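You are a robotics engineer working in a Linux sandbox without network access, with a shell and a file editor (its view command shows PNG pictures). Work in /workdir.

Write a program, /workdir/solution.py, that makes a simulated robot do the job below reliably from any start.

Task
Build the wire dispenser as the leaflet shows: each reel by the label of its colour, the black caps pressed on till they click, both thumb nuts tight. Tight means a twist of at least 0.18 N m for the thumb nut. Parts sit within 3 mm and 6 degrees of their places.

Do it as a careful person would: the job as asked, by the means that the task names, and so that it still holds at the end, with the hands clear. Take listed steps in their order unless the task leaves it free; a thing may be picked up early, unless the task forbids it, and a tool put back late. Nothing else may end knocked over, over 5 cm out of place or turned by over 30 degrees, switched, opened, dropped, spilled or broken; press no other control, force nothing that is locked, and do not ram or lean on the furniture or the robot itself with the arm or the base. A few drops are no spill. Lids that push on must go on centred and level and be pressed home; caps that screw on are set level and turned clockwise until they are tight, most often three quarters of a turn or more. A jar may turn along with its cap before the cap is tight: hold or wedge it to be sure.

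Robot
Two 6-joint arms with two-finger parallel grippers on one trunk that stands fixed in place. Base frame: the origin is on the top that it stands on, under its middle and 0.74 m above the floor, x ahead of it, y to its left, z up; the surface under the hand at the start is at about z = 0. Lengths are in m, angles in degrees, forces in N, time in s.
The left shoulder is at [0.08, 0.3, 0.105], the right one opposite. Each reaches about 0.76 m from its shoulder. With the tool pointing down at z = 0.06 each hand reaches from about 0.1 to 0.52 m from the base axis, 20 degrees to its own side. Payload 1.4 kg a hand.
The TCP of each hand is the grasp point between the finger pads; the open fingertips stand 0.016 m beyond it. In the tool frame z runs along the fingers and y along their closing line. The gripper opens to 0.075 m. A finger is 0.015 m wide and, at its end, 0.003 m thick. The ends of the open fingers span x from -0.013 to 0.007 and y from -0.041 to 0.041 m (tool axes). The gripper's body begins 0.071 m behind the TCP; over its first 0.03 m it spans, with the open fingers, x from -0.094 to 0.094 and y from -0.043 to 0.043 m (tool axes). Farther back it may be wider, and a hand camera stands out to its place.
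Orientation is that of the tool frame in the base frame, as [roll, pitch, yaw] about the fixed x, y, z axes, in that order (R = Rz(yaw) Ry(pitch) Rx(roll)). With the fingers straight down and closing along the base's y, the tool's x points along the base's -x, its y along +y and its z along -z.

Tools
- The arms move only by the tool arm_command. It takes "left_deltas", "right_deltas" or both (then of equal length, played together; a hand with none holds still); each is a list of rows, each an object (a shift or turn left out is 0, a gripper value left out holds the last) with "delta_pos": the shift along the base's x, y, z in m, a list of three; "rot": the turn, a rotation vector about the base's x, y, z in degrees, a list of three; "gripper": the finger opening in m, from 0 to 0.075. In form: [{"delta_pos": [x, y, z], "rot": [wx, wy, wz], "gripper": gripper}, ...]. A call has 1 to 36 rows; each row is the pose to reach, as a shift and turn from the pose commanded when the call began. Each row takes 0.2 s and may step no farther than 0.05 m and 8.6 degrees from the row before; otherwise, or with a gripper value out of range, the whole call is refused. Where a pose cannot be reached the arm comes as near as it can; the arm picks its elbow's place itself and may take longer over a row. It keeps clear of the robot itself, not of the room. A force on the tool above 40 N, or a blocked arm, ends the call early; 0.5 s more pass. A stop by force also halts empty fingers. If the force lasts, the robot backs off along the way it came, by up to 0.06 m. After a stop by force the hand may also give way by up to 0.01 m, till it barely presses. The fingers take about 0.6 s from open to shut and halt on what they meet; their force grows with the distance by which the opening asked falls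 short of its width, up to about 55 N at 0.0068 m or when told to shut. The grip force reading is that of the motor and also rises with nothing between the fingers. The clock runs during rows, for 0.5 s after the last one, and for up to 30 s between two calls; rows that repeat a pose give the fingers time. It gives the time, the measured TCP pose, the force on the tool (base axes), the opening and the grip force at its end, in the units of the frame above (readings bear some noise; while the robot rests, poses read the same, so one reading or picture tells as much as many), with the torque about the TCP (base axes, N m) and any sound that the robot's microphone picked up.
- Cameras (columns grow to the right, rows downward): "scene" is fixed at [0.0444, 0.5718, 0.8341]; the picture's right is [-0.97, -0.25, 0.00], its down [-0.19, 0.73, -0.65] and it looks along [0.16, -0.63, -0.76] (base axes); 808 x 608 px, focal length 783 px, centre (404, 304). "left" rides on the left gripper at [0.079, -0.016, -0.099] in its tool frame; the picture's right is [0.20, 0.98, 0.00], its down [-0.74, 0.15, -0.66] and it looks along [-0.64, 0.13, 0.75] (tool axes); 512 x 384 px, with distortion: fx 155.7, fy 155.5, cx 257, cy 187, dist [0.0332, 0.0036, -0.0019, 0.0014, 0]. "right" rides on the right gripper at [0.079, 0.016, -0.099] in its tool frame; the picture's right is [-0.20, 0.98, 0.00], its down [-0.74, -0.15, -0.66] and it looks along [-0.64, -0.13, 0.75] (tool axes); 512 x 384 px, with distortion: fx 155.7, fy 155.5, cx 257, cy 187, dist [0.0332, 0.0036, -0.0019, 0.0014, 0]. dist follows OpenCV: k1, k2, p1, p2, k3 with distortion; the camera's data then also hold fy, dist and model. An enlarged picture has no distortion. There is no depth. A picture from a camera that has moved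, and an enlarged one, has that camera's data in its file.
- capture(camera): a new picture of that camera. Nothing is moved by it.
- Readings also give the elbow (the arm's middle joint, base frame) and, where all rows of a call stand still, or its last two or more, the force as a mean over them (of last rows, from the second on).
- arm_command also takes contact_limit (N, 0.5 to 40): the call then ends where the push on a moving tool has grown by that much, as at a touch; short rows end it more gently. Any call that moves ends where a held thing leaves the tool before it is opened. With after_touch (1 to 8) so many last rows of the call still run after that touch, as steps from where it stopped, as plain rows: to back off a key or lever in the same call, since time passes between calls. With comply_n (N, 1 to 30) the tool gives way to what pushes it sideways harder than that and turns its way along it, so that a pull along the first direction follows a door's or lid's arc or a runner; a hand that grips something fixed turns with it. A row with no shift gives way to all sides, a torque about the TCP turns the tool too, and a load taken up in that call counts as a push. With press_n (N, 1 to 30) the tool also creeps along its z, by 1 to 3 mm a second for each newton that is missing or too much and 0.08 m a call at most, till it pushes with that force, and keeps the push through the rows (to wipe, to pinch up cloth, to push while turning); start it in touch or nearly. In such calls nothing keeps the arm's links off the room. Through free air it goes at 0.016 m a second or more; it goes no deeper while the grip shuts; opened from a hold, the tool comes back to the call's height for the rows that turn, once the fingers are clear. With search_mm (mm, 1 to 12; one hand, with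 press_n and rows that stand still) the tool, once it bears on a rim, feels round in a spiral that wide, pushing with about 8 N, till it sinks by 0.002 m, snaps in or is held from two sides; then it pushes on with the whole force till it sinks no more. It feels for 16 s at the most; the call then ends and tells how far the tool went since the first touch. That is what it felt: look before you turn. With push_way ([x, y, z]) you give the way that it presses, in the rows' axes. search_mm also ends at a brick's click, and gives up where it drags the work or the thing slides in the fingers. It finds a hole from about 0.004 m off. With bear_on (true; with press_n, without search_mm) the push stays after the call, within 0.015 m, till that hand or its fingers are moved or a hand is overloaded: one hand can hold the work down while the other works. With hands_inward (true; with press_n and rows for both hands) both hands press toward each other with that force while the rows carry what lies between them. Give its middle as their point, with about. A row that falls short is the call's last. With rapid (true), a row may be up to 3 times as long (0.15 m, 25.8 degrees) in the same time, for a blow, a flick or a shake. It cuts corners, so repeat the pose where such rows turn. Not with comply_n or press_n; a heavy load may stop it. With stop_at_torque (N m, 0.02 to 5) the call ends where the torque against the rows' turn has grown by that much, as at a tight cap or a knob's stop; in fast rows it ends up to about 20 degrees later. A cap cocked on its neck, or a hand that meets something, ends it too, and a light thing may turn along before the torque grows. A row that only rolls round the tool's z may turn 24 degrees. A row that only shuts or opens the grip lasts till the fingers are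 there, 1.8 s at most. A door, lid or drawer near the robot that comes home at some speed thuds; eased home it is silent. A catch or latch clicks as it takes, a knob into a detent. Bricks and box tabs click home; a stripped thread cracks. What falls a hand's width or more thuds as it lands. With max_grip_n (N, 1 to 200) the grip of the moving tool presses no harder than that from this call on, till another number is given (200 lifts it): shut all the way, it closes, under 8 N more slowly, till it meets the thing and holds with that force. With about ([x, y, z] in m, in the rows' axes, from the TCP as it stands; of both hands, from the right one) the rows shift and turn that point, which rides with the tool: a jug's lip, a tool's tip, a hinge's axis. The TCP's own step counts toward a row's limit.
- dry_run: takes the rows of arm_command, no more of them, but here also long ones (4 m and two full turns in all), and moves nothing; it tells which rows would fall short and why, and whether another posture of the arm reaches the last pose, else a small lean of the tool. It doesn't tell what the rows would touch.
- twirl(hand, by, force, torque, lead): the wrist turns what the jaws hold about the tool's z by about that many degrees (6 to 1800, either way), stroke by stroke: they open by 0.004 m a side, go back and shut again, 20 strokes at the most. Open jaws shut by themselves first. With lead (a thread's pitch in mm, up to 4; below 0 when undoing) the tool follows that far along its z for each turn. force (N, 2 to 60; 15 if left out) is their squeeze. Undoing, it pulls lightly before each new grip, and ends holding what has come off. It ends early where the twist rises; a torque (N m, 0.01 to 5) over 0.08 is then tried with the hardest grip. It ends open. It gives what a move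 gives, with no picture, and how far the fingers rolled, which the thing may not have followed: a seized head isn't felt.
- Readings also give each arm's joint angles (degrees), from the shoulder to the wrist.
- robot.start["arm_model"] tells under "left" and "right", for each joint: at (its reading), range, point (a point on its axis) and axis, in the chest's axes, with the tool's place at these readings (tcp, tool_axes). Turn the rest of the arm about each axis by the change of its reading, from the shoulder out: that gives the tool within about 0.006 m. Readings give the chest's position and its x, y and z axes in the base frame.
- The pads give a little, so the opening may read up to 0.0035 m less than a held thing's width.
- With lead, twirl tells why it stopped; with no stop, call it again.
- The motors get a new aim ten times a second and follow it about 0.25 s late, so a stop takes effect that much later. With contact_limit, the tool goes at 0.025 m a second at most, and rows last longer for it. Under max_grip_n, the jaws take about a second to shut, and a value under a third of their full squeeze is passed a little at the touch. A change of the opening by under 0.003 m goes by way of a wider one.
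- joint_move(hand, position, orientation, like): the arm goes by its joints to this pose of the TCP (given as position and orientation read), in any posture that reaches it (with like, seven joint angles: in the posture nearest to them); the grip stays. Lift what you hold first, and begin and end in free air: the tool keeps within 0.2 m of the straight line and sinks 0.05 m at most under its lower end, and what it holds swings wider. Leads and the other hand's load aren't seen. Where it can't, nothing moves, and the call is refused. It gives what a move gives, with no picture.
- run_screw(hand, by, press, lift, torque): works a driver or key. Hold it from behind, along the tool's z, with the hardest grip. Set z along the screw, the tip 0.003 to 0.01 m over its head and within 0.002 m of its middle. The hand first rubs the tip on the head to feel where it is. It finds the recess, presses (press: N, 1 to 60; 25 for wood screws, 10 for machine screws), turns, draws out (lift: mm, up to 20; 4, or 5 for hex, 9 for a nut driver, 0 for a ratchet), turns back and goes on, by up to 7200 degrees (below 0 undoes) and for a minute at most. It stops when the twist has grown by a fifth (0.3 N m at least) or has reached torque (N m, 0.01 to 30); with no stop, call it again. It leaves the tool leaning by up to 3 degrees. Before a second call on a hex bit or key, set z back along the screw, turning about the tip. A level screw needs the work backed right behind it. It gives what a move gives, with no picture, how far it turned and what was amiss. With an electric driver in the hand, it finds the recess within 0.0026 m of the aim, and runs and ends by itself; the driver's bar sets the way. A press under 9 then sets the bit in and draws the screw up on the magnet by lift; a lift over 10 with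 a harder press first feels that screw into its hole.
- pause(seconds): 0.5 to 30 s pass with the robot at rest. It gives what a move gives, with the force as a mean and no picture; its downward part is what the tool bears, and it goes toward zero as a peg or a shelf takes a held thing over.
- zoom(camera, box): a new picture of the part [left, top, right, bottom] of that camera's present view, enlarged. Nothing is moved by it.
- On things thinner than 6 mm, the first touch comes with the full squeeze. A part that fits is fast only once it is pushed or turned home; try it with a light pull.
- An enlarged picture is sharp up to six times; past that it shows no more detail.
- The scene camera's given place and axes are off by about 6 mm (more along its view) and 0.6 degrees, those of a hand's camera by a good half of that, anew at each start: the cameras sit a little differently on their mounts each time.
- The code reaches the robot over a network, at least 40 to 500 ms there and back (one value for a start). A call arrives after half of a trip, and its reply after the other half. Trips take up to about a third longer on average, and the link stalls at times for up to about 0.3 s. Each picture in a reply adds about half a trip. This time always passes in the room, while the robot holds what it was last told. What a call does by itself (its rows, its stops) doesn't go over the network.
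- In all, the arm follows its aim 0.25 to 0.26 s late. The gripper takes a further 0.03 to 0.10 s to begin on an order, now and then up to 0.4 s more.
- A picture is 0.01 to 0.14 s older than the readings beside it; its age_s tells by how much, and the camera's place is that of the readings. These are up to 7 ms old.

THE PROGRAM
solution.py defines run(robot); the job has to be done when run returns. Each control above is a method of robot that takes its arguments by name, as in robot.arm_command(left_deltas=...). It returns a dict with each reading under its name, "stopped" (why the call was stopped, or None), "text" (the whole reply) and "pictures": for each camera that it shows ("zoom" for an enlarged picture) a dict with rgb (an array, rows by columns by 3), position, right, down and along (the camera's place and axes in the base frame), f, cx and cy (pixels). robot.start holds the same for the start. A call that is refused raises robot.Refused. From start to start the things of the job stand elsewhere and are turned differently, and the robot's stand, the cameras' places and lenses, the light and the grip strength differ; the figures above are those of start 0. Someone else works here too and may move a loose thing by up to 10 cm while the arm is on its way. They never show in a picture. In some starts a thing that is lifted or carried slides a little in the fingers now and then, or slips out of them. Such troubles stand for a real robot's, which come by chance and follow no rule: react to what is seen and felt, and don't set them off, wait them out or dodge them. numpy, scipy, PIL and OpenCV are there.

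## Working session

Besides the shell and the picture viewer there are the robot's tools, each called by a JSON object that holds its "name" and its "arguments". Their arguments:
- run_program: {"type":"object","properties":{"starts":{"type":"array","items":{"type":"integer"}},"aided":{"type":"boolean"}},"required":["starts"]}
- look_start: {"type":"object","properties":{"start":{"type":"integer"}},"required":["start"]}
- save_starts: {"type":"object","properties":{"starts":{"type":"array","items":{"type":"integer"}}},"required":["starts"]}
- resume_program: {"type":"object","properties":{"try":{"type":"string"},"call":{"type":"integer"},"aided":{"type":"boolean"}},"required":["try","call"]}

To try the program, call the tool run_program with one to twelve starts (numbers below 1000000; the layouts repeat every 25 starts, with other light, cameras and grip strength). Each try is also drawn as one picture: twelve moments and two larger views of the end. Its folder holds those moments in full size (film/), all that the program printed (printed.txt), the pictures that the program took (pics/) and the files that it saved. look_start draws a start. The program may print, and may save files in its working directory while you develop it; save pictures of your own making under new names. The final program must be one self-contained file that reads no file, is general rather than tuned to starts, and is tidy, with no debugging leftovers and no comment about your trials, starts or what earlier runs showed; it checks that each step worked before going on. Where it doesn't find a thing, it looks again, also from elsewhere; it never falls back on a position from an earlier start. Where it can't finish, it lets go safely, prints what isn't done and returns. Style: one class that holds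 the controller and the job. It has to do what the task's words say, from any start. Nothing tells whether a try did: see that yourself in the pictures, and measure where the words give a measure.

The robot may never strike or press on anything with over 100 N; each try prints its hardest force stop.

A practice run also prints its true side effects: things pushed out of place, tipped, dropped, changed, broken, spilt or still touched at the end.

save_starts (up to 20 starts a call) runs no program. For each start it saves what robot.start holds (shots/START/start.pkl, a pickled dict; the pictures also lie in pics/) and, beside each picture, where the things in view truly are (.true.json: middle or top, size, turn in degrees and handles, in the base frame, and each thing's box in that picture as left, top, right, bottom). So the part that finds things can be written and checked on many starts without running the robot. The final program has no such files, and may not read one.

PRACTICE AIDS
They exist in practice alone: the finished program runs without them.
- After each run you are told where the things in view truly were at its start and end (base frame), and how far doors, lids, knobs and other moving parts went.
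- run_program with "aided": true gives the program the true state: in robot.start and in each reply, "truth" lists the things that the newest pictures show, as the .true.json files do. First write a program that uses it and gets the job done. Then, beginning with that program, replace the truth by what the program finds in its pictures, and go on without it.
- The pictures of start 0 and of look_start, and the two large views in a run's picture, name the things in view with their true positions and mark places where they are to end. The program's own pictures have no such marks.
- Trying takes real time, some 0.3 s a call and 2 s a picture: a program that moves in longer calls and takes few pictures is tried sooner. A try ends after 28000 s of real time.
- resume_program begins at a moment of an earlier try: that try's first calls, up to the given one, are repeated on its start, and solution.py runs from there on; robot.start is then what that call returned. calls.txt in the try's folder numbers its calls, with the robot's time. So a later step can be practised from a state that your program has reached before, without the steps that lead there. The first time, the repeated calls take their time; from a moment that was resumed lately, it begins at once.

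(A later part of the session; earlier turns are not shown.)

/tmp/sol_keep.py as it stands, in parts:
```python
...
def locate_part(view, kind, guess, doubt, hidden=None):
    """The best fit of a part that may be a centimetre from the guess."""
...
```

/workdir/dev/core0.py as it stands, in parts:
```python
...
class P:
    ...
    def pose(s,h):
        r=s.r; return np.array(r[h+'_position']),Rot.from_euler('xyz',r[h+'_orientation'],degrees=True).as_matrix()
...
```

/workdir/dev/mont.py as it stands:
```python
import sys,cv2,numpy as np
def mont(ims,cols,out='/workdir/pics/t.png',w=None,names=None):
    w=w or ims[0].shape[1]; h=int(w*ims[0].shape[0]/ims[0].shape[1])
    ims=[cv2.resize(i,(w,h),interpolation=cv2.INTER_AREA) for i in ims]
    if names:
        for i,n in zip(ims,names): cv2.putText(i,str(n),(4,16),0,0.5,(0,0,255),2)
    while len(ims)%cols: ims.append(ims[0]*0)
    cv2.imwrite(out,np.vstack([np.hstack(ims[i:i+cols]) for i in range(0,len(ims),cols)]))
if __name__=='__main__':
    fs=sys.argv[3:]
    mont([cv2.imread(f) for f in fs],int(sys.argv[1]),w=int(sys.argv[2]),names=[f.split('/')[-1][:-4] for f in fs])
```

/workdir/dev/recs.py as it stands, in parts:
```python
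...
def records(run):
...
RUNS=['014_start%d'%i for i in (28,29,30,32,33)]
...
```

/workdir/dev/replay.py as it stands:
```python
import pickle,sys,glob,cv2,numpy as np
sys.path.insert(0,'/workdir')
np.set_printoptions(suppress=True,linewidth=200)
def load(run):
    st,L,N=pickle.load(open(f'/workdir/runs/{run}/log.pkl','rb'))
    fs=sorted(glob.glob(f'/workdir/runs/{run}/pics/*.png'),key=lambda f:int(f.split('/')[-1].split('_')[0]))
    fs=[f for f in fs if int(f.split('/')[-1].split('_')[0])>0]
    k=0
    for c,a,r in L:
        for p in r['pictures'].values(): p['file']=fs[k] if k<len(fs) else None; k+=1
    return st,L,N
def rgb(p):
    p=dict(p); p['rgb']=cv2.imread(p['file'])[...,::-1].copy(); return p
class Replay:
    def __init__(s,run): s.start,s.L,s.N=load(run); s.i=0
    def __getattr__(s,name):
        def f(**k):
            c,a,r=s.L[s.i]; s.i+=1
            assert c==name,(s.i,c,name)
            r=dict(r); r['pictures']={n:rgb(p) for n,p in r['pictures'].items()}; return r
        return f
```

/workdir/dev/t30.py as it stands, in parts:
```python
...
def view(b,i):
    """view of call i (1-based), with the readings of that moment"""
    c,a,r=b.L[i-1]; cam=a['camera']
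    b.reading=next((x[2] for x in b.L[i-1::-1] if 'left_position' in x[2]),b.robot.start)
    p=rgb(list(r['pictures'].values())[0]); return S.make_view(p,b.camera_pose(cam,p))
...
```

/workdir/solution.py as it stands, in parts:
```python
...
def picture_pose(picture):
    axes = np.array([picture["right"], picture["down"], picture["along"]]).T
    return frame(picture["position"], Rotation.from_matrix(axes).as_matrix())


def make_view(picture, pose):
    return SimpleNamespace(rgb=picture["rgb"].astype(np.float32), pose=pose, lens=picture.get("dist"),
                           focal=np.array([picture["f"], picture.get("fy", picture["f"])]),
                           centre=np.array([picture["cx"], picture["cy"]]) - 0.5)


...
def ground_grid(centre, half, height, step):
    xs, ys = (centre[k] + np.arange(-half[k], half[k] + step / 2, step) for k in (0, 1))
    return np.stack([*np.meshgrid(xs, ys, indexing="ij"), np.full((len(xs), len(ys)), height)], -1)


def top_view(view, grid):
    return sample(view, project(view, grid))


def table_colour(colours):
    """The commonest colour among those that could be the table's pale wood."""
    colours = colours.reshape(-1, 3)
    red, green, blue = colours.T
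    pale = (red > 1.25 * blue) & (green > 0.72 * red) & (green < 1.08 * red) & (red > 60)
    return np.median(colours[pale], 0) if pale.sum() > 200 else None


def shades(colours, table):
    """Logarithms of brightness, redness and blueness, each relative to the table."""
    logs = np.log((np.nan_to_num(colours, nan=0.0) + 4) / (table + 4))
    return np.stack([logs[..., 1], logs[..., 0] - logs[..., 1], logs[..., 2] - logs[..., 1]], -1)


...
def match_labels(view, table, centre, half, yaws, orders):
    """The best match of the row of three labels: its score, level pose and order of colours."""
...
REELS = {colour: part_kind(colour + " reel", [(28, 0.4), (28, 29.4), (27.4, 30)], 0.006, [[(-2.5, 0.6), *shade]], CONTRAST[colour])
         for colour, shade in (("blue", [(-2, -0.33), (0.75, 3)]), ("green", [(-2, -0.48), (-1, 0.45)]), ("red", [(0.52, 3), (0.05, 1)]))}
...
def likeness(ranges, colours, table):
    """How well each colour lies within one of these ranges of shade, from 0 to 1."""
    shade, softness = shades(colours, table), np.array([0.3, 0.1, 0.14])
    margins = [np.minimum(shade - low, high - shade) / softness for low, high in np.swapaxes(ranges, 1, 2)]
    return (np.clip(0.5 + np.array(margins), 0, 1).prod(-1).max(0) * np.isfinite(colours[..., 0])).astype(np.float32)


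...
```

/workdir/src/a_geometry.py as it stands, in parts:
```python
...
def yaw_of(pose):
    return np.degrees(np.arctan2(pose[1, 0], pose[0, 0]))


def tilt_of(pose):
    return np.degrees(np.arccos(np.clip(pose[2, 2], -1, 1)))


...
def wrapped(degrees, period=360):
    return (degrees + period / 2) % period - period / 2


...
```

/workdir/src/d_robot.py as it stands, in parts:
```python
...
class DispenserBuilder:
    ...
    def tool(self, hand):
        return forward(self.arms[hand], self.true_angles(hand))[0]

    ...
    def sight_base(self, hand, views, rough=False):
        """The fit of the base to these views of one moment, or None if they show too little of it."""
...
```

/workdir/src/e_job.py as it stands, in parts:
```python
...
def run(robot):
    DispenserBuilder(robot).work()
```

```bash
cd /workdir && cat dev/f.sh; . dev/f.sh; f 32 330 440 170 | head -70; f 33 470 530 170 | head -50
```

```text
f () 
{ 
    grep -v '^\.\.\.\.' runs/014_start$1/printed.txt | awk -v a=$2 -v b=$3 '{ if (match($0,/^\[[0-9]+\]/)) n=substr($0,2,RLENGTH-2)+0; else if (match($0,/^  #[0-9]+/)) n=substr($0,4,RLENGTH-3)+0; if(n>=a&&n<=b) print}' | sed 's/; the commanded pose.*//' | cut -c1-${4:-150}
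}
[331] held 1.0 1 [-2.  -0.2 15.9] [-0.1 -0.   0.1] [ 0. -0. -0.]
[335] pick felt washer [ 0.15  -0.026  0.   ] right 72 6 0.0 direct
[338] loose felt washer 1.0 [150.4 -26.9   3.8] [-1.1 -2.4  3.8] -0.0
[340] loose felt washer 1.0 [149.3 -26.8   4.1] [-1.2  0.   0.3] -0.0
[341]     settle [ 0.3 -0.7  0.4]
[342]     down [ 0.2  0.5 -1.2]
[343] take 72 6 0.0374 [-1.2, -2.8, -0.5]
  #344 t=685.8 arm_command: stopped in row 6 (right hand): | stopped in row 6 (right hand): the held thing left the tool
[344] LOST felt washer
[363] survey 
   felt washer: 0.97@0.237,0.009 0.81@0.197,-0.226 0.80@0.146,-0.025 
   blue reel: 0.89@0.371,0.112 
   green reel: 0.87@0.630,0.139 
   red reel: 0.87@0.227,0.156 
   black cap: 1.00@0.278,-0.359 1.00@0.380,-0.349 0.99@0.393,-0.405 
   nylon roller: 1.00@0.248,-0.522 1.00@0.160,-0.350 1.00@0.385,-0.520 0.59@0.528,0.316 0.59@0.196,-0.221 0.57@0.531,-0.343 0.56@0.226,0.007 0.55@0.145,-0.022 
   guard: 0.86@0.474,-0.421 
   thumb nut: 1.00@0.391,-0.467 1.00@0.304,-0.445
[363] pick felt washer [ 0.146 -0.025  0.   ] right 73 6 0.0 direct
[367] loose felt washer 1.0 [151.7 -23.3   3.6] [-1.3 -2.9  3.6] -0.0
[369] loose felt washer 1.0 [152.  -23.6   4.1] [ 0.3 -0.3  0.5] -0.0
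[370]     settle [-0.1  0.5 -0. ]
[371]     down [ 0.1  0.3 -0.9]
[372] take 72 6 0.0372 [0.2, 0.6, 3.7]
[375] held 0.96 1 [-2.5 -0.3 16.3] [-0.5 -0.3 -0.7] [ 0.  -0.4 -0. ]
[377] sight right 40 9 [ 2.16  1.31  2.71 20.27 32.11  4.83] [-1.5 -0.4  1. ] [-0.06  0.05 -0.09]
[377] line [  1.3   3.2 -63. ] [0. 0. 0.] [-1.9, -1.9, 0.1]
[378]     settle [-0.  -0.8  0.2]
[379]     settle [0.3 0.5 0.2]
[380]     settle [-0.3  0.1 -0.5]
[381] held 1.0 1 [-2.6 -0.3 16.4] [-0.1  0.   0.1] [-0.1 -0.1  0. ]
[383] sight right 28 5 [ 2.79  1.36  4.02 29.39 42.26  7.33] [-1.2 -0.9  0.3] [-0.01  0.03 -0.01]
[383] line [  0.2  -0.1 -51.8] [0. 0. 0.] [1.5, 1.3, 2.3]
[385] held 1.0 1 [-2.6 -0.3 16.4] [ 0.  0. -0.] [-0.  0.  0.]
[387] sight right 41 9 [ 1.24  1.2   1.75 28.95 17.57  7.21] [-1.8 -0.8  0.9] [ 0.01  0.06 -0.12]
[387] line [  0.6  -0.2 -50.3] [0. 0. 0.] [-4.6, -2.1, 5.2]
  #388 t=779.2 arm_command: None | the right tool went since the first touch: [-0.0002, 0.0, -0.0001]
[389] held 1.0 1 [-2.6 -0.3 16.4] [-0. -0. -0.] [ 0.  -0.2 -0. ]
[391] sight right 138 35 [0.49 0.32 0.59 6.03 9.41 2.  ] [1.9 0.8 2.4] [0.12 0.14 0.16]
[391] line [  3.9  -0.7 -47.8] [0. 0. 0.] [-4.1, -4.1, 5.0]
  #392 t=796.7 arm_command: None | the right tool went since the first touch: [-0.0002, 0.0001, 0.0]
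[393] held 1.0 1 [-2.6 -0.3 16.3] [ 0.   0.  -0.1] [ 0.  -0.1 -0. ]
[395] sight right 135 32 [ 0.53  0.33  0.62  6.36 10.45  2.04] [2.3 0.5 2.2] [0.15 0.1  0.05]
[395] line [  4.2  -0.8 -47.8] [0. 0. 0.] [1.8, 1.0, 12.2]
[397] held 0.99 1 [-2.6 -0.3 16.3] [ 0.  0. -0.] [ 0.   0.1 -0. ]
[399] sight right 27 3 [ 3.76  1.61  4.82 35.1  60.91  8.32] [-1.3 -1.1  0.5] [-0.01  0.04 -0.01]
[399] line [  0.6  -3.4 -51.8] [0. 0. 0.] [-5.7, -4.1, -2.0]
[400]     settle [-2.3 -0.5  0.4]
[401]     settle [-1.  -1.1 -0.3]
[402]     settle [1.1 0.6 0.4]
[403] held 0.97 1 [-2.6 -0.2 16.3] [0. 0. 0.] [ 0. -0. -0.]
[405] sight right 28 4 [ 3.43  1.47  4.68 32.46 55.1   7.83] [-1.5 -0.9  0.5] [-0.01  0.04 -0.01]
[405] line [ -1.1  -0.4 -52.1] [0. 0. 0.] [-1.6, 0.1, 0.8]
[406]     settle [-0.1  0.4  0.1]
[407] held 0.97 1 [-2.6 -0.2 16.3] [ 0. -0. -0.] [ 0.  0. -0.]
[409] sight right 29 5 [ 2.74  1.42  4.02 34.04 39.94  8.69] [-1.4 -0.7  0.6] [ 0.01  0.05 -0.07]
[409] line [  0.2  -0.3 -51.9] [0. 0. 0.] [1.2, 1.2, 1.1]
[411] held 1.0 1 [-2.6 -0.3 16.3] [-0. -0.  0.] [ 0.  -0.1 -0. ]
[413] sight right 138 35 [0.48 0.33 0.6  6.22 9.1  1.98] [ 3.2 -0.7  2.3] [ 0.12  0.09 -0.02]
[413] line [  3.7  -1.  -48.1] [0. 0. 0.] [-4.6, -2.3, 6.0]
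  #414 t=823.7 arm_command: stopped in row 6 (right hand): | the right tool went since the first touch: [0.0036, -0.0012, -0.0476] | stopped in row 6 (right hand): it san
[415] held 0.78 8 [-2.6 -0.2 16.3] [-0.   0.  -0.1] [-0.  -0.5  0. ]
[417] sight right 30 3 [ 1.57  1.11  6.36 25.18 56.32  8.14] [-0.9 -0.6 -0.5] [ 0.    0.01 -0.18]
[417] line [-2.8  1.3 -3.7] [0. 0. 0.] [-1.1, -0.3, 3.5]
[421] sight right 30 4 [ 2.28  0.73  6.3  27.72 56.53  7.87] [-0.7 -0.7 -0.5] [ 0.02 -0.   -0.11]
[422] seated felt washer 0.08 [ 0.1 -0.1  4.3] [0. 0. 0.]
[425] sight right 39 9 [ 2.44  1.58  2.72 21.64 30.58  5.05] [-1.2 -0.7  1. ] [-0.05  0.05 -0.06]
[426] seated felt washer 0.16 [ 0.1 -0.1  8.1] [-0.   0.1  0. ]
[426] LOST felt washer
[472] pick black cap [ 0.226 -0.103  0.   ] right 50 6 0.01 direct
[478] loose black cap 0.91 [ 227.  -102.4    0.9] [ 0.1 -0.4  0.9] -0.0
[480] loose black cap 0.95 [ 226.7 -102.2    1. ] [-0.4  0.2  0.1] 0.0
[481]     settle [ 0.4 -0.   0.3]
[482]     down [-0.2 -0.9 -1.8]
[483] take 50 6 0.0206 [-1.7, -0.8, 0.1]
  #485 t=918.3 arm_command: stopped in row 11 (right hand) | stopped in row 11 (right hand): the held thing left the tool
[489] sight right 226 64 [0.77 0.43 0.52 4.42 7.73 1.32] [ 0.6  0.4 -0.9] [-0.   -0.07  0.09]
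[490] seated black cap 0.07 [0.  0.1 1.7] [-0.1  0.  -0. ]
[493] sight right 214 52 [0.65 0.27 0.56 3.73 9.19 1.29] [ 0.8 -1.2 -0.8] [ 0.01 -0.07 -0.08]
[494] seated black cap 0.11 [ 0.  -0.   0.5] [-0.  -0.1 -0. ]
[494] LOST black cap
[510] survey 
   felt washer:  
   blue reel:  
   green reel:  
   red reel:  
   black cap: 0.98@0.126,-0.112 0.64@0.447,-0.134 0.61@0.110,0.272 
   nylon roller: 1.00@0.198,-0.247 1.00@0.204,-0.016 1.00@0.214,-0.186 0.61@0.408,-0.173 0.60@0.543,-0.327 0.56@0.546,0.400 0.56@0.540,-0.148 
   guard: 0.72@0.480,-0.361 
   thumb nut: 0.97@0.376,-0.341 0.96@0.149,-0.393 0.60@0.424,0.010
[510] pick black cap [ 0.126 -0.112  0.   ] right 71 6 0.01 direct
[514] loose black cap 0.95 [ 123.6 -109.2    2.6] [ 0.1 -0.2  2.6] -0.0
[516] loose black cap 0.96 [ 123.2 -109.5    2.6] [-0.4 -0.3  0. ] -0.0
[517]     settle [ 1.  -0.   0.4]
[518]     down [-0.   1.1  0.7]
[519] take 72 6 0.0209 [1.0, 2.1, 1.2]
[522] held 0.82 8 [-2.8  0.1 19. ] [-1.9  0.1 -1.6] [-0.1  0.5  0. ]
[524] sight right 209 47 [0.52 0.24 0.51 3.56 8.37 1.24] [ 0.3  0.4 -0.8] [ 0.01 -0.04  0.13]
[524] line [  0.1  -0.2 -23.9] [0. 0. 0.] [1.4, 0.3, 1.6]
[525]     settle [ 0.3 -0.1 -0.5]
[526] held 0.92 1 [-2.9  0.  19.1] [-0.1 -0.   0.1] [-0.1 -0.   0. ]
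[528] sight right 203 41 [0.43 0.21 0.5  3.37 8.31 1.27] [ 0.7 -0.4 -0.8] [-0.01 -0.05 -0.  ]
[528] line [ -0.1  -0.8 -12.2] [0. 0. 0.] [2.0, 1.6, 1.4]
[529]     settle [-1.9 -0.1 -0.5]
[530]     settle [ 1.5 -0.9  1.1]
```

```bash
cd /workdir/dev && cat > t53.py <<'E'
from recs import *
from multiprocessing import Pool
np.set_printoptions(suppress=True,linewidth=200)
def job(run):
    b,R=records(run); out=[]
    for r in R:
        if r['what']=='held' and 'line' in r and 'press_n' in b.L[r['call']-2][1]:
            n=r['call']; hand=r['hand']; kind=r['kind']
            v=view(b,n); v.pose=b.arms[hand].mount
            hid=lambda p:(np.abs(p[:,1])>0.8*kind.radius)&(p[:,0]<0.012)&(p[:,0]>-0.09)
            fit=S.locate_part(v,kind,r['take']['grip'],[0.003,0.001,0.003,0.015,0.1,0.015],hid)
            views=[view(b,n+1),view(b,n+2)]; f=b.sight_base(hand,views); seat=(b.base if f is None else f.pose)@r['step'].seat
            part=b.tool(hand)@fit.pose; e=(seat-part)[:3,3]*1000
            out.append(f"{run[-2:]} {n} {kind.name:12s} {fit.share:.2f} {'nobase' if f is None else ''} h {-e[2]:.1f} aside {np.hypot(*e[:2]):.1f} yaw {S.wrapped(S.yaw_of(seat)-S.yaw_of(part),180) if kind.length else 0:.1f} tilt {S.tilt_of(part):.1f}")
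    return out
with Pool(2) as p:
    for o in p.map(job,RUNS): print('\n'.join(l for l in o if float(l.split(' h ')[1].split()[0])<12))
E
OMP_NUM_THREADS=1 python3 t53.py
```

```text
28 96 felt washer  0.77  h -0.5 aside 0.7 yaw 0.0 tilt 0.4
28 159 felt washer  0.75  h 0.2 aside 1.2 yaw 0.0 tilt 0.7
28 209 felt washer  0.78  h 0.4 aside 0.7 yaw 0.0 tilt 1.0
28 248 blue reel    0.97  h 10.9 aside 0.8 yaw 0.0 tilt 0.2
28 252 blue reel    0.91  h 0.6 aside 0.3 yaw 0.0 tilt 0.8
28 294 green reel   0.81  h -0.1 aside 0.8 yaw 0.0 tilt 0.9
28 339 red reel     0.89  h 0.1 aside 0.3 yaw 0.0 tilt 1.4
28 372 black cap    0.81  h 1.3 aside 0.7 yaw 0.0 tilt 1.1
28 401 black cap    0.88  h 1.8 aside 0.3 yaw 0.0 tilt 0.3
28 431 black cap    0.85  h 3.1 aside 0.2 yaw 0.0 tilt 0.5
28 471 nylon roller 0.98  h 8.9 aside 0.8 yaw 0.0 tilt 0.3
28 475 nylon roller 1.00  h 0.3 aside 0.5 yaw 0.0 tilt 0.8
28 527 nylon roller 1.00  h 10.9 aside 0.6 yaw 0.0 tilt 0.8
28 531 nylon roller 0.91  h 0.0 aside 1.0 yaw 0.0 tilt 0.6
28 569 nylon roller 1.00  h 9.9 aside 0.6 yaw 0.0 tilt 0.1
28 573 nylon roller 0.98  h 0.1 aside 0.5 yaw 0.0 tilt 0.5
28 607 guard        0.80  h 10.2 aside 0.8 yaw -0.3 tilt 0.4
28 611 guard        0.81  h 1.2 aside 1.1 yaw -0.3 tilt 0.1
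28 664 thumb nut    0.99  h 10.0 aside 4.7 yaw 0.0 tilt 0.1
28 668 thumb nut    0.98  h 10.8 aside 4.6 yaw 0.0 tilt 2.7
28 672 thumb nut    0.99  h 10.0 aside 5.5 yaw 0.0 tilt 0.8
28 686 thumb nut    0.99  h 6.9 aside 1.1 yaw 0.0 tilt 0.4
28 801 thumb nut    1.00  h 10.2 aside 2.3 yaw 0.0 tilt 0.1
29 103 felt washer  0.74  h -0.1 aside 1.0 yaw 0.0 tilt 0.7
29 140 felt washer  0.74  h 0.2 aside 0.3 yaw 0.0 tilt 0.4
29 177 felt washer  0.75  h -0.4 aside 1.1 yaw 0.0 tilt 0.3
29 205 blue reel    0.93  h 10.7 aside 0.9 yaw 0.0 tilt 1.0
29 209 blue reel    0.90  h 0.4 aside 0.4 yaw 0.0 tilt 1.4
29 265 green reel   0.95  h 10.8 aside 0.6 yaw 0.0 tilt 0.5
29 269 green reel   0.90  h 0.2 aside 0.5 yaw 0.0 tilt 0.3
29 314 red reel     0.92  h -0.1 aside 0.5 yaw 0.0 tilt 0.2
29 355 black cap    0.89  h 2.6 aside 0.4 yaw 0.0 tilt 0.6
29 419 black cap    0.81  h 2.1 aside 0.4 yaw 0.0 tilt 0.9
29 462 black cap    0.97  h 3.1 aside 0.5 yaw 0.0 tilt 1.1
29 504 nylon roller 0.96  h 7.5 aside 0.5 yaw 0.0 tilt 0.5
29 508 nylon roller 0.93  h 0.1 aside 0.3 yaw 0.0 tilt 0.3
29 541 nylon roller 1.00  h 2.9 aside 0.7 yaw 0.0 tilt 0.2
29 569 nylon roller 0.96  h 3.1 aside 0.5 yaw 0.0 tilt 0.7
29 677 guard        0.85  h 8.6 aside 1.1 yaw -0.3 tilt 0.7
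29 681 guard        0.82  h 1.4 aside 0.8 yaw -0.1 tilt 0.7
29 733 thumb nut    0.95  h 11.1 aside 2.4 yaw 0.0 tilt 0.2
29 819 thumb nut    0.99  h 10.8 aside 3.7 yaw 0.0 tilt 0.1
29 897 thumb nut    0.95  h 7.1 aside 3.0 yaw 0.0 tilt 0.9
29 1019 thumb nut    0.95  h -3.4 aside 0.6 yaw 0.0 tilt 0.3
29 1143 thumb nut    0.94  h -2.9 aside 0.4 yaw 0.0 tilt 0.2
30 96 felt washer  0.74  h -0.1 aside 1.9 yaw 0.0 tilt 0.8
30 134 felt washer  0.76  h -0.2 aside 0.9 yaw 0.0 tilt 0.1
30 172 felt washer  0.77  h -0.1 aside 0.8 yaw 0.0 tilt 0.2
30 291 blue reel    0.67  h 0.2 aside 0.9 yaw 0.0 tilt 0.5
30 342 green reel   0.91  h -0.2 aside 1.1 yaw 0.0 tilt 0.4
30 414 red reel     0.90  h -0.0 aside 0.7 yaw 0.0 tilt 0.4
30 442 black cap    0.89  h 2.4 aside 0.6 yaw 0.0 tilt 1.2
30 476 black cap    0.88  h 1.4 aside 0.3 yaw 0.0 tilt 0.9
30 512 black cap    0.86  h 2.5 aside 0.3 yaw 0.0 tilt 1.0
30 540 nylon roller 1.00  h 7.8 aside 1.2 yaw 0.0 tilt 1.1
30 544 nylon roller 0.93  h 0.0 aside 1.0 yaw 0.0 tilt 0.4
30 578 nylon roller 1.00  h 7.9 aside 1.5 yaw 0.0 tilt 0.4
30 582 nylon roller 0.91  h 0.6 aside 1.5 yaw 0.0 tilt 1.9
30 608 nylon roller 0.98  h 9.1 aside 0.9 yaw 0.0 tilt 0.5
30 612 nylon roller 0.98  h 0.2 aside 0.7 yaw 0.0 tilt 0.6
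30 646 guard        0.88  h 6.6 aside 0.9 yaw -0.1 tilt 1.9
30 650 guard        0.88  h 0.2 aside 0.9 yaw -0.0 tilt 0.9
30 678 thumb nut    1.00  h 7.1 aside 0.4 yaw 0.0 tilt 0.8
30 789 thumb nut    1.00  h 6.5 aside 0.3 yaw 0.0 tilt 1.0
32 415 felt washer  0.78  h 0.0 aside 1.0 yaw 0.0 tilt 0.9
32 470 felt washer  0.77  h 0.3 aside 1.1 yaw 0.0 tilt 0.2
32 502 felt washer  0.73  h -0.4 aside 1.4 yaw 0.0 tilt 0.6
32 534 felt washer  0.81  h -0.1 aside 0.9 yaw 0.0 tilt 0.2
32 625 blue reel    0.91  h 10.4 aside 0.7 yaw 0.0 tilt 0.8
32 629 blue reel    0.86  h 0.4 aside 1.0 yaw 0.0 tilt 2.1
33 101 felt washer  0.76  h 8.5 aside 0.8 yaw 0.0 tilt 0.7
33 105 felt washer  0.75  h 0.7 aside 0.7 yaw 0.0 tilt 0.3
33 158 felt washer  0.69  h 0.3 aside 1.7 yaw 0.0 tilt 0.2
33 207 felt washer  0.69  h 8.4 aside 0.4 yaw 0.0 tilt 1.8
33 211 felt washer  0.75  h 0.7 aside 0.3 yaw 0.0 tilt 1.3
33 253 blue reel    0.89  h 5.0 aside 0.3 yaw 0.0 tilt 1.4
33 257 blue reel    0.78  h 0.5 aside 1.1 yaw 0.0 tilt 2.7
33 310 green reel   0.68  h 0.7 aside 0.7 yaw 0.0 tilt 0.4
33 371 red reel     0.96  h 11.7 aside 0.6 yaw 0.0 tilt 0.9
33 375 red reel     0.91  h 0.3 aside 0.3 yaw 0.0 tilt 1.2
33 401 black cap    0.93  h 9.2 aside 1.6 yaw 0.0 tilt 1.1
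33 405 black cap    0.90  h -0.0 aside 0.7 yaw 0.0 tilt 0.5
33 445 black cap    0.89  h 3.2 aside 1.3 yaw 0.0 tilt 0.8
33 554 black cap    0.92  h 3.9 aside 0.5 yaw 0.0 tilt 0.5
33 591 nylon roller 0.98  h 6.3 aside 1.2 yaw 0.0 tilt 0.5
33 595 nylon roller 0.91  h 0.5 aside 0.9 yaw 0.0 tilt 0.6
33 656 nylon roller 0.98  h 7.7 aside 0.9 yaw 0.0 tilt 0.3
33 660 nylon roller 0.83  h 1.1 aside 1.6 yaw 0.0 tilt 0.9
33 693 nylon roller 0.96  h 7.0 aside 0.9 yaw 0.0 tilt 0.6
33 697 nylon roller 0.93  h 0.8 aside 1.1 yaw 0.0 tilt 0.7
33 766 guard        0.77  h 6.0 aside 0.9 yaw 0.2 tilt 0.2
33 770 guard        0.71  h 0.3 aside 1.4 yaw 0.2 tilt 0.5
33 814 thumb nut    0.99  h 11.7 aside 2.1 yaw 0.0 tilt 0.8
33 818 thumb nut    0.99  h 7.3 aside 1.0 yaw 0.0 tilt 0.8
33 944 thumb nut    0.99  h 7.0 aside 0.6 yaw 0.0 tilt 0.2
```

```bash
cd /workdir/dev && grep -l "shots" t*.py; for f in t31.py t45.py t46.py; do echo "--- $f"; cat $f; done; ls ../shots ../shots/100 ../shots/100/pics
```

```text
t14.py
t29.py
t7.py
--- t31.py
from t30 import *
ims=[];names=[]
for run,hand in (('014_start26','left'),('014_start27','right')):
    st,L,N=load(run)
    F=[cv2.imread(r['pictures']['zoom']['file']) for c,a,r in L if c=='zoom' and a['box']==[176,130,336,250] and a['camera']==hand]
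    ims+=[F[0],F[3],np.max(F,0)]; names+=[run]*3; print(len(F))
mont(ims,3,names=names)
--- t45.py
from t30 import *
from scipy.spatial.transform import Rotation as Ro
b=builder('014_start30'); arm=b.arms['right']; print(np.degrees(arm.offsets).round(1),np.degrees(arm.limits).round().tolist())
for n in (180,183,186,189,191,192,194,195,198,200,201,202,231,233,234):
    c,a,r=b.L[n-1]; b.reading=next(x[2] for x in b.L[n-2::-1] if 'left_position' in x[2]); p0=b.read_pose('right'); q0=np.radians(b.reading['right_joint angles'])[S.JOINTS]
    rows=a['right_deltas']; Q=[]
    for row in rows:
        P=S.frame(p0[:3,3]+row['delta_pos'],S.turn(np.radians(row['rot']))@p0[:3,:3]); Q.append(np.degrees(S.inverse(arm,P,q0)))
    Q=np.array(Q); print(n,len(rows),'goal',Q[-1].round(1),'max4 %.1f'%Q[:,3].max(),'got',np.array(r['right_joint angles'])[S.JOINTS],'miss',((r['right_position']-P[:3,3])*1000).round(1),r['right_ft_force'])
--- t46.py
from t30 import *
import glob,os
T=[]
for d in sorted(glob.glob('../runs/014_*')):
    run=os.path.basename(d)
    try: b=builder(run)
    except Exception: continue
    prev=b.robot.start
    for n,(c,a,r) in enumerate(b.L,1):
        if c=='arm_command' and 'press_n' not in a and not r['stopped'] and 'out of reach' not in r['text']:
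            hand='right' if 'right_deltas' in a else 'left'; row=a[hand+'_deltas'][-1]
            if 'delta_pos' in row and 'stop_at_torque' not in a:
                b.reading=prev; p0=b.read_pose(hand); arm=b.arms[hand]
                P=S.frame(p0[:3,3]+row['delta_pos'],S.turn(np.radians(row['rot']))@p0[:3,:3]); q=np.array(r[hand+'_joint angles'])[S.JOINTS]
                g=S.inverse(arm,P,np.radians(q)); b.reading=r; now=b.read_pose(hand)
                nxt=b.L[n][2]['pictures'] if n<len(b.L) else {}; drift=np.nan
                if nxt and b.L[n][1]['camera']==hand: drift=np.linalg.norm((b.pictured_pose(hand,list(nxt.values())[0])-now)[:3,3])*1000
                if g is not None: T.append((int(run[-2:]),n,hand=='right',*np.degrees(g),np.linalg.norm((now-P)[:3,3])*1000,drift,prev[hand+'_joint angles'][3],prev[hand+'_joint angles'][4]))
        if 'left_position' in r: prev=r
T=np.array(T,float); pickle.dump(T,open('moves014.pkl','wb'))
for lo,hi in ((0,20),(20,25),(25,30),(30,35),(35,40),(40,50),(50,70),(70,100),(100,180)):
    m=(T[:,5]>=lo)&(T[:,5]<hi); print('j3',lo,hi,m.sum(),np.percentile(T[m,9],[50,90,100]).round(1) if m.any() else '')
for lo,hi in ((-90,60),(60,70),(70,75),(75,80),(80,83),(83,90)):
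    m=(T[:,6]>=lo)&(T[:,6]<hi); print('j4',lo,hi,m.sum(),np.percentile(T[m,9],[50,90,100]).round(1) if m.any() else '')
print(T[T[:,9]>8].round(1)); print(T[(T[:,5]<40)&(T[:,9]<8)].round(1)[:40])
../shots:
0
1
10
100
101
102
103
104
105
106
107
108
109
11
110
111
112
113
114
115
116
117
118
119
12
13
14
15
16
17
18
19
2
20
21
22
23
24
3
4
5
6
7
8
9

../shots/100:
pics
start.pkl

../shots/100/pics:
000_left.json
000_left.png
000_left.true.json
000_right.json
000_right.png
000_right.true.json
000_scene.json
000_scene.png
000_scene.true.json
```

```bash
cd /workdir/dev && python3 -c "
import json;print(json.dumps(json.load(open('../shots/100/pics/000_scene.true.json')))[:900])"; cat > t54.py <<'E'
from replay import *
import solution as S,json,glob
np.set_printoptions(suppress=True,linewidth=200)
names={'felt washer':S.WASHER,'spindle cap':S.CAP,'nylon roller':S.ROLLER,'thumb nut':S.NUT,'roller guard':S.GUARD,**{c+' wire reel':k for c,k in S.REELS.items()}}
D=[]
for n in list(range(25))+list(range(100,120)):
    st=pickle.load(open(f'../shots/{n}/start.pkl','rb'))
    for cam in ('scene','left','right'):
        p=st['pictures'][cam]; v=S.make_view(p,S.picture_pose(p))
        tab=S.table_colour(S.top_view(v,S.ground_grid((0.3,v.pose[1,3]*(cam!='scene')),(0.2,0.35),0,0.005)))
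        if tab is None: print('no table',n,cam); continue
        T=json.load(open(f'../shots/{n}/pics/000_{cam}.true.json')); T=T if isinstance(T,list) else T['things']
        for t in T:
            if t['name'] not in names: continue
            k=names[t['name']]; l,tp,r,b=t['box']; w,h=r-l,b-tp
            if min(w,h)<8 or l<=0 or tp<=0 or r>=v.rgb.shape[1]-1 or b>=v.rgb.shape[0]-1: continue
            yy,xx=np.mgrid[tp:b,l:r].astype(float); rr=np.hypot((xx+.5-(l+r)/2)/(w/2),(yy+.5-(tp+b)/2)/(h/2))
            m=rr<.25 if k.length else (rr<.72)&(rr>.35)
            c=v.rgb[tp:b,l:r][m]
            D.append(dict(n=n,cam=cam,kind=k.name,c=c,tab=tab,xy=t.get('middle',t.get('top',t.get('centre'))),crop=v.rgb[max(tp-6,0):b+6,max(l-6,0):r+6]))
pickle.dump(D,open('cols.pkl','wb')); print(len(D))
E
python3 t54.py
```

```text
{"time_s": 0.0, "things": [{"name": "felt washer", "centre": [0.466, 0.155, 0.004], "size": [0.04, 0.038, 0.008], "yaw": -157.0, "tilt": 0, "foot_top_z": [0.0, 0.008], "box": [275, 266, 297, 287]}, {"name": "blue wire reel", "centre": [0.267, 0.217, 0.015], "size": [0.056, 0.056, 0.03], "yaw": 129.0, "tilt": 0, "foot_top_z": [0.0, 0.03], "box": [313, 359, 345, 393]}, {"name": "nylon roller", "centre": [0.388, -0.392, 0.007], "size": [0.024, 0.023, 0.014], "yaw": -22.0, "tilt": 0, "foot_top_z": [0.0, 0.014], "box": [522, 128, 535, 140]}, {"name": "felt washer", "centre": [0.218, -0.037, 0.004], "size": [0.04, 0.038, 0.008], "yaw": 135.0, "tilt": 0, "foot_top_z": [0.0, 0.008], "box": [442, 297, 464, 319]}, {"name": "green wire reel", "centre": [0.56, 0.213, 0.015], "size": [0.056, 0.056, 0.03], "yaw": 170.0, "tilt": 0, "foot_top_z": [0.0, 0.03], "box": [212, 241, 246, 273]}, {"name": "nyloTraceback (most recent call last):
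  File "/workdir/dev/t54.py", line 15, in <module>
    k=names[t['name']]; l,tp,r,b=t['box']; w,h=r-l,b-tp
                                 ~^^^^^^^
KeyError: 'box'
```

```bash
cd /workdir/dev && sed -i "s/if t\['name'\] not in names: continue/if t['name'] not in names or 'box' not in t: continue/" t54.py && python3 t54.py && cat > t55.py <<'E'
from replay import *
import solution as S
from mont import mont
np.set_printoptions(suppress=True,linewidth=200)
D=pickle.load(open('cols.pkl','rb')); K={k.name:k for k in S.KINDS}; ims=[];nm=[]
for name,k in K.items():
    for cam in (('scene',),('left','right')):
        d=[x for x in D if x['kind']==name and x['cam'] in cam and len(x['c'])]
        if not d: continue
        sh=np.array([np.median(S.shades(x['c'],x['tab']),0) for x in d]); lk=np.array([np.median(S.likeness(k.shades,x['c'],x['tab'])) for x in d])
        print(name,cam[0],len(d),'low',(lk<.8).sum(),*[np.percentile(sh[:,i],[0,3,50,97,100]).round(2) for i in range(3)])
        for i in np.argsort(lk)[:4]:
            if lk[i]<.8: print('     ',d[i]['n'],d[i]['cam'],d[i]['xy'][:2],sh[i].round(2),lk[i].round(2)); ims.append(cv2.resize(d[i]['crop'][...,::-1].astype(np.uint8),(160,120))); nm.append(f"{d[i]['n']}{d[i]['cam'][0]} {name[-6:]}")
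mont(ims,8,w=160,names=nm)
E
python3 t55.py
```

```text
975
felt washer scene 135 low 0 [-0.86 -0.52 -0.23 -0.11 -0.06] [-0.2  -0.2  -0.19 -0.17 -0.16] [0.39 0.41 0.46 0.48 0.51]
felt washer left 29 low 0 [-0.47 -0.46 -0.22 -0.11 -0.06] [-0.2  -0.2  -0.18 -0.16 -0.14] [0.34 0.4  0.45 0.48 0.49]
blue reel scene 44 low 44 [-0.87 -0.74 -0.47 -0.24 -0.21] [-0.32 -0.29 -0.2  -0.06 -0.03] [0.04 0.18 0.54 0.7  0.77]
      0 scene [0.267, 0.217] [-0.45 -0.12  0.27] 0.0
      1 scene [0.226, 0.425] [-0.32 -0.12  0.28] 0.0
      2 scene [0.409, 0.012] [-0.36 -0.18  0.58] 0.0
      3 scene [0.285, 0.055] [-0.36 -0.11  0.31] 0.0
blue reel left 22 low 22 [-0.53 -0.45 -0.28 -0.   -0.  ] [-0.28 -0.27 -0.19 -0.12 -0.11] [0.24 0.24 0.47 0.72 0.75]
      6 left [0.486, 0.372] [-0.23 -0.11  0.29] 0.0
      7 left [0.372, 0.11] [-0.36 -0.14  0.38] 0.0
      9 left [0.361, 0.189] [-0.33 -0.28  0.7 ] 0.0
      10 left [0.412, 0.19] [-0.34 -0.22  0.56] 0.0
green reel scene 43 low 42 [-0.96 -0.74 -0.29 -0.17 -0.13] [-0.59 -0.33 -0.19  0.02  0.16] [-0.08 -0.08  0.02  0.33  0.38]
      1 scene [0.367, 0.333] [-0.5   0.02  0.  ] 0.0
      2 scene [0.55, 0.014] [-0.25 -0.15  0.05] 0.0
      3 scene [0.444, 0.109] [-0.28 -0.1   0.21] 0.0
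      4 scene [0.416, 0.199] [-0.26 -0.31  0.09] 0.0
green reel left 35 low 35 [-0.89 -0.73 -0.2  -0.02  0.03] [-0.39 -0.24 -0.06  0.    0.01] [-0.09 -0.06  0.01  0.15  0.24]
      1 left [0.367, 0.333] [-0.23 -0.39  0.01] 0.0
      2 left [0.55, 0.014] [-0.04 -0.05  0.04] 0.0
      3 left [0.444, 0.109] [-0.09 -0.09 -0.02] 0.0
      4 left [0.416, 0.199] [ 0.03 -0.22  0.06] 0.0
red reel scene 44 low 44 [-1.16 -0.99 -0.39 -0.13  0.02] [-0.14 -0.12  0.1   0.42  0.58] [0.12 0.36 0.46 0.48 0.49]
      0 scene [0.132, -0.039] [-0.63 -0.04  0.36] 0.0
      1 scene [0.213, 0.144] [-0.22 -0.14  0.47] 0.0
      2 scene [0.15, -0.019] [-0.43  0.29  0.45] 0.0
      3 scene [0.095, 0.116] [-0.36  0.04  0.44] 0.0
red reel left 1 low 1 [-0.38 -0.38 -0.38 -0.38 -0.38] [0.28 0.28 0.28 0.28 0.28] [0.45 0.45 0.45 0.45 0.45]
      23 left [0.373, 0.364] [-0.38  0.28  0.45] 0.0
black cap scene 129 low 1 [-1.64 -1.55 -1.07 -0.74 -0.63] [-0.19 -0.18 -0.14 -0.06 -0.05] [0.23 0.25 0.4  0.46 0.48]
      117 scene [0.288, -0.424] [-1.42 -0.1   0.25] 0.72
black cap left 73 low 3 [-1.39 -1.37 -1.05 -0.55 -0.52] [-0.19 -0.19 -0.15 -0.06 -0.01] [0.21 0.24 0.4  0.48 0.5 ]
      117 right [0.406, -0.346] [-0.55 -0.17  0.41] 0.72
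      119 right [0.329, -0.247] [-0.52 -0.18  0.48] 0.74
      112 right [0.347, -0.219] [-0.53 -0.19  0.46] 0.74
nylon roller scene 123 low 1 [-0.52 -0.14  0.32  0.51  0.52] [-0.19 -0.18 -0.16 -0.14 -0.13] [0.31 0.33 0.4  0.44 0.47]
      100 scene [0.388, -0.392] [-0.52 -0.15  0.38] 0.0
nylon roller left 68 low 1 [-0.41 -0.09  0.37  0.49  0.55] [-0.19 -0.19 -0.17 -0.13 -0.12] [0.34 0.35 0.42 0.46 0.48]
      0 right [0.478, -0.222] [-0.41 -0.13  0.34] 0.3
guard scene 45 low 13 [-1.66 -1.55 -0.41 -0.3  -0.29] [-0.17 -0.16  0.43  0.47  0.47] [-0.52 -0.51 -0.34  0.41  0.43]
      4 scene [0.467, -0.426] [-0.29  0.35 -0.07] 0.0
      14 scene [0.474, -0.384] [-1.35 -0.03  0.3 ] 0.0
      11 scene [0.485, -0.346] [-0.88 -0.17  0.43] 0.0
      9 scene [0.47, -0.427] [-1.65 -0.02  0.2 ] 0.0
guard left 45 low 11 [-0.59 -0.56 -0.33 -0.16 -0.07] [0.3  0.35 0.41 0.45 0.46] [-0.51 -0.49 -0.32 -0.05  0.02]
      0 right [0.47, -0.335] [-0.32  0.36 -0.04] 0.0
      12 right [0.47, -0.307] [-0.39  0.38 -0.09] 0.0
      113 right [0.43, -0.258] [-0.2   0.3   0.02] 0.0
      6 right [0.445, -0.289] [-0.32  0.39 -0.09] 0.02
thumb nut scene 83 low 4 [-0.66 -0.52 -0.24  0.17  0.42] [-0.11 -0.01  0.04  0.06  0.13] [-0.71 -0.47 -0.41 -0.29  0.04]
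      117 scene [0.217, -0.322] [ 0.42 -0.11  0.04] 0.0
      111 scene [0.38, -0.406] [-0.66  0.04 -0.25] 0.19
      12 scene [0.384, -0.389] [-0.33  0.04 -0.35] 0.44
      118 scene [0.369, -0.53] [-0.31  0.06 -0.43] 0.7
thumb nut left 56 low 4 [-0.76 -0.59 -0.17  0.14  0.23] [-0.06  0.    0.03  0.09  0.2 ] [-0.63 -0.47 -0.41 -0.2  -0.15]
      4 right [0.285, -0.524] [ 0.23 -0.06 -0.17] 0.0
      107 right [0.292, -0.445] [-0.54  0.02 -0.15] 0.0
      7 right [0.292, -0.445] [-0.23  0.02 -0.22] 0.35
      104 right [0.285, -0.524] [ 0.18 -0.02 -0.26] 0.62
```

View /workdir/pics/t.png

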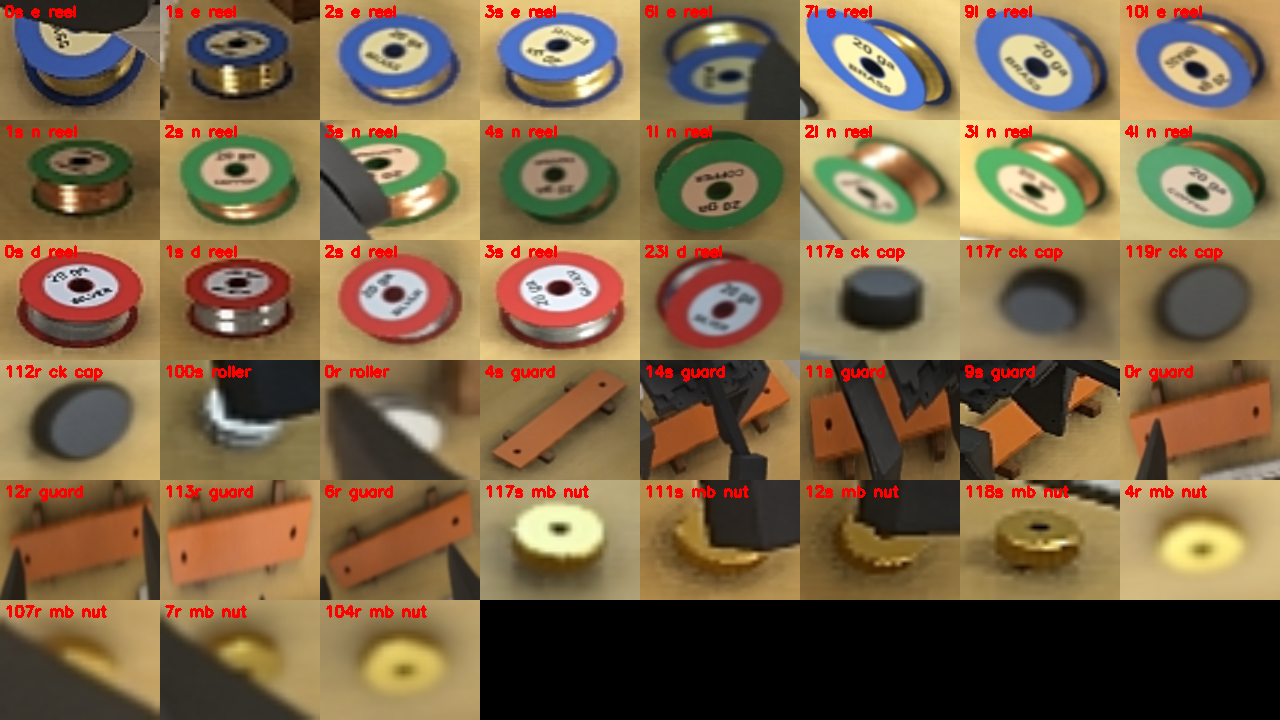

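```bash
cd /workdir/dev && cat > t56.py <<'E'
from replay import *
import solution as S,json
np.set_printoptions(suppress=True,linewidth=200)
Bs=[];Tb=[];R={c:[] for c in S.REELS}
D=pickle.load(open('cols.pkl','rb'))
for x in D:
    if 'reel' in x['kind']:
        c=x['kind'].split()[0]; s=S.shades(x['crop'].reshape(-1,3),x['tab'])
        key={'blue':s[:,2]-s[:,1],'green':-s[:,1],'red':s[:,1]+.5*s[:,2]}[c]
        m=key>np.percentile(key,85); R[c].append(np.median(s[m],0))
for c in R: print(c,*[np.percentile(np.array(R[c])[:,i],[0,3,50,97,100]).round(2) for i in range(3)])
for n in list(range(25))+list(range(100,120)):
    st=pickle.load(open(f'../shots/{n}/start.pkl','rb'))
    p=st['pictures']['scene']; v=S.make_view(p,S.picture_pose(p))
    tab=S.table_colour(S.top_view(v,S.ground_grid((0.3,0),(0.2,0.35),0,0.005)))
    sc,pose,_=S.match_labels(v,tab,(0.38,-0.05),(0.15,0.4),[0],[('blue','green','red')])
    g=S.ground_grid(pose[:2,3],(.08,.11),.018,.004); s=S.shades(S.top_view(v,g),tab).reshape(-1,3); s=s[s[:,1]>.1]
    Bs.append(np.median(s,0))
    for xy in [(x,y) for x in (.15,.3,.45) for y in (-.55,-.4,.25,.4)]:
        s=S.shades(S.top_view(v,S.ground_grid(xy,(.05,.05),0,.004)),tab).reshape(-1,3); s=s[(s[:,2]<.25)&(s[:,1]<.2)&(s[:,0]>-1.3)&(s[:,2]>-.25)]
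        if len(s)>400: Tb.append(np.median(s,0))
print('base',*[np.percentile(np.array(Bs)[:,i],[0,3,50,97,100]).round(2) for i in range(3)])
print('table',*[np.percentile(np.array(Tb)[:,i],[0,1,50,99,100]).round(2) for i in range(3)])
Tb=np.array(Tb); print(Tb[np.argsort(-Tb[:,0])[:8]].round(2))
E
python3 t56.py
```

```text
blue [-1.25 -0.86 -0.53 -0.27 -0.26] [-0.62 -0.6  -0.54 -0.24 -0.17] [0.63 0.75 1.   1.06 1.08]
green [-1.01 -0.54 -0.25 -0.05  0.02] [-0.95 -0.92 -0.8  -0.26 -0.18] [-0.16 -0.12 -0.09  0.02  0.27]
red [-1.24 -1.2  -0.83 -0.61 -0.53] [0.16 0.57 0.83 1.   1.02] [0.1  0.3  0.38 0.41 0.42]
base [-0.91 -0.66 -0.54 -0.42 -0.41] [0.12 0.14 0.16 0.2  0.22] [-0.04 -0.02  0.04  0.08  0.16]
table [-0.6  -0.45 -0.05  0.16  0.2 ] [-0.08 -0.03  0.    0.04  0.1 ] [-0.09 -0.08 -0.01  0.05  0.23]
[[ 0.2  -0.03 -0.01]
 [ 0.17 -0.01  0.04]
 [ 0.17 -0.    0.02]
 [ 0.15 -0.01  0.04]
 [ 0.14 -0.02  0.03]
 [ 0.14  0.   -0.01]
 [ 0.13 -0.01  0.04]
 [ 0.12 -0.02  0.01]]
```

```bash
cd /workdir/dev && cat > t57.py <<'E'
from replay import *
import solution as S,json
np.set_printoptions(suppress=True,linewidth=200)
R={c:[] for c in S.REELS}
for x in pickle.load(open('cols.pkl','rb')):
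    if 'reel' in x['kind']:
        c=x['kind'].split()[0]; s=S.shades(x['crop'].reshape(-1,3),x['tab'])
        key={'blue':s[:,2]-s[:,1],'green':-s[:,1],'red':s[:,1]+.5*s[:,2]}[c]
        m=(key>np.percentile(key,75))&(key>{'blue':.85,'green':.3,'red':.4}[c])
        if m.sum()>20: s=s[m]; R[c].append(np.r_[np.median(s[s[:,0]>np.median(s[:,0])],0),x['n'],x['cam']=='scene'])
for c in R:
    r=np.array(R[c]); print(c); print(r[np.argsort(-r[:,0])[:6]].round(2))
E
python3 t57.py; . ./f.sh; cd ..; f 29 0 75 260 | tail -9
```

```text
blue
[[ -0.17  -0.33   0.79  15.     0.  ]
 [ -0.19  -0.49   0.92 113.     0.  ]
 [ -0.2   -0.43   0.92  13.     0.  ]
 [ -0.25  -0.41   0.84  18.     1.  ]
 [ -0.28  -0.45   0.88 109.     0.  ]
 [ -0.29  -0.51   0.96  14.     0.  ]]
green
[[  0.03  -0.69   0.04   4.     0.  ]
 [ -0.01  -0.7    0.01 104.     0.  ]
 [ -0.02  -0.49  -0.07   2.     0.  ]
 [ -0.04  -0.77  -0.03  14.     0.  ]
 [ -0.06  -0.74  -0.    19.     0.  ]
 [ -0.07  -0.91  -0.05  22.     0.  ]]
red
[[ -0.48   0.54   0.4  104.     1.  ]
 [ -0.53   0.61   0.38  18.     1.  ]
 [ -0.55   0.59   0.39 105.     1.  ]
 [ -0.57   0.66   0.37 118.     1.  ]
 [ -0.57   0.57   0.4    8.     1.  ]
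 [ -0.58   0.6    0.38 112.     1.  ]]
   green reel: 0.95@0.426,0.190 
   red reel: 0.87@0.144,-0.048 
   black cap: 0.79@0.253,-0.359 0.60@0.303,-0.393 0.59@0.384,-0.354 
   nylon roller: 1.00@0.123,-0.395 1.00@0.142,-0.325 1.00@0.256,-0.134 0.60@0.523,-0.134 0.59@0.531,0.058 0.58@0.515,-0.341 0.57@0.547,0.296 0.56@0.528,0.003 
   guard:  
   thumb nut: 
[71] ===== felt washer [0.048 0.085] 95.9
[71] pick felt washer [ 0.233 -0.033  0.   ] right 57 6 0.0 direct
[75] loose felt washer 1.0 [234.  -31.    1.6] [-0.6 -1.2  1.6] -0.0
```

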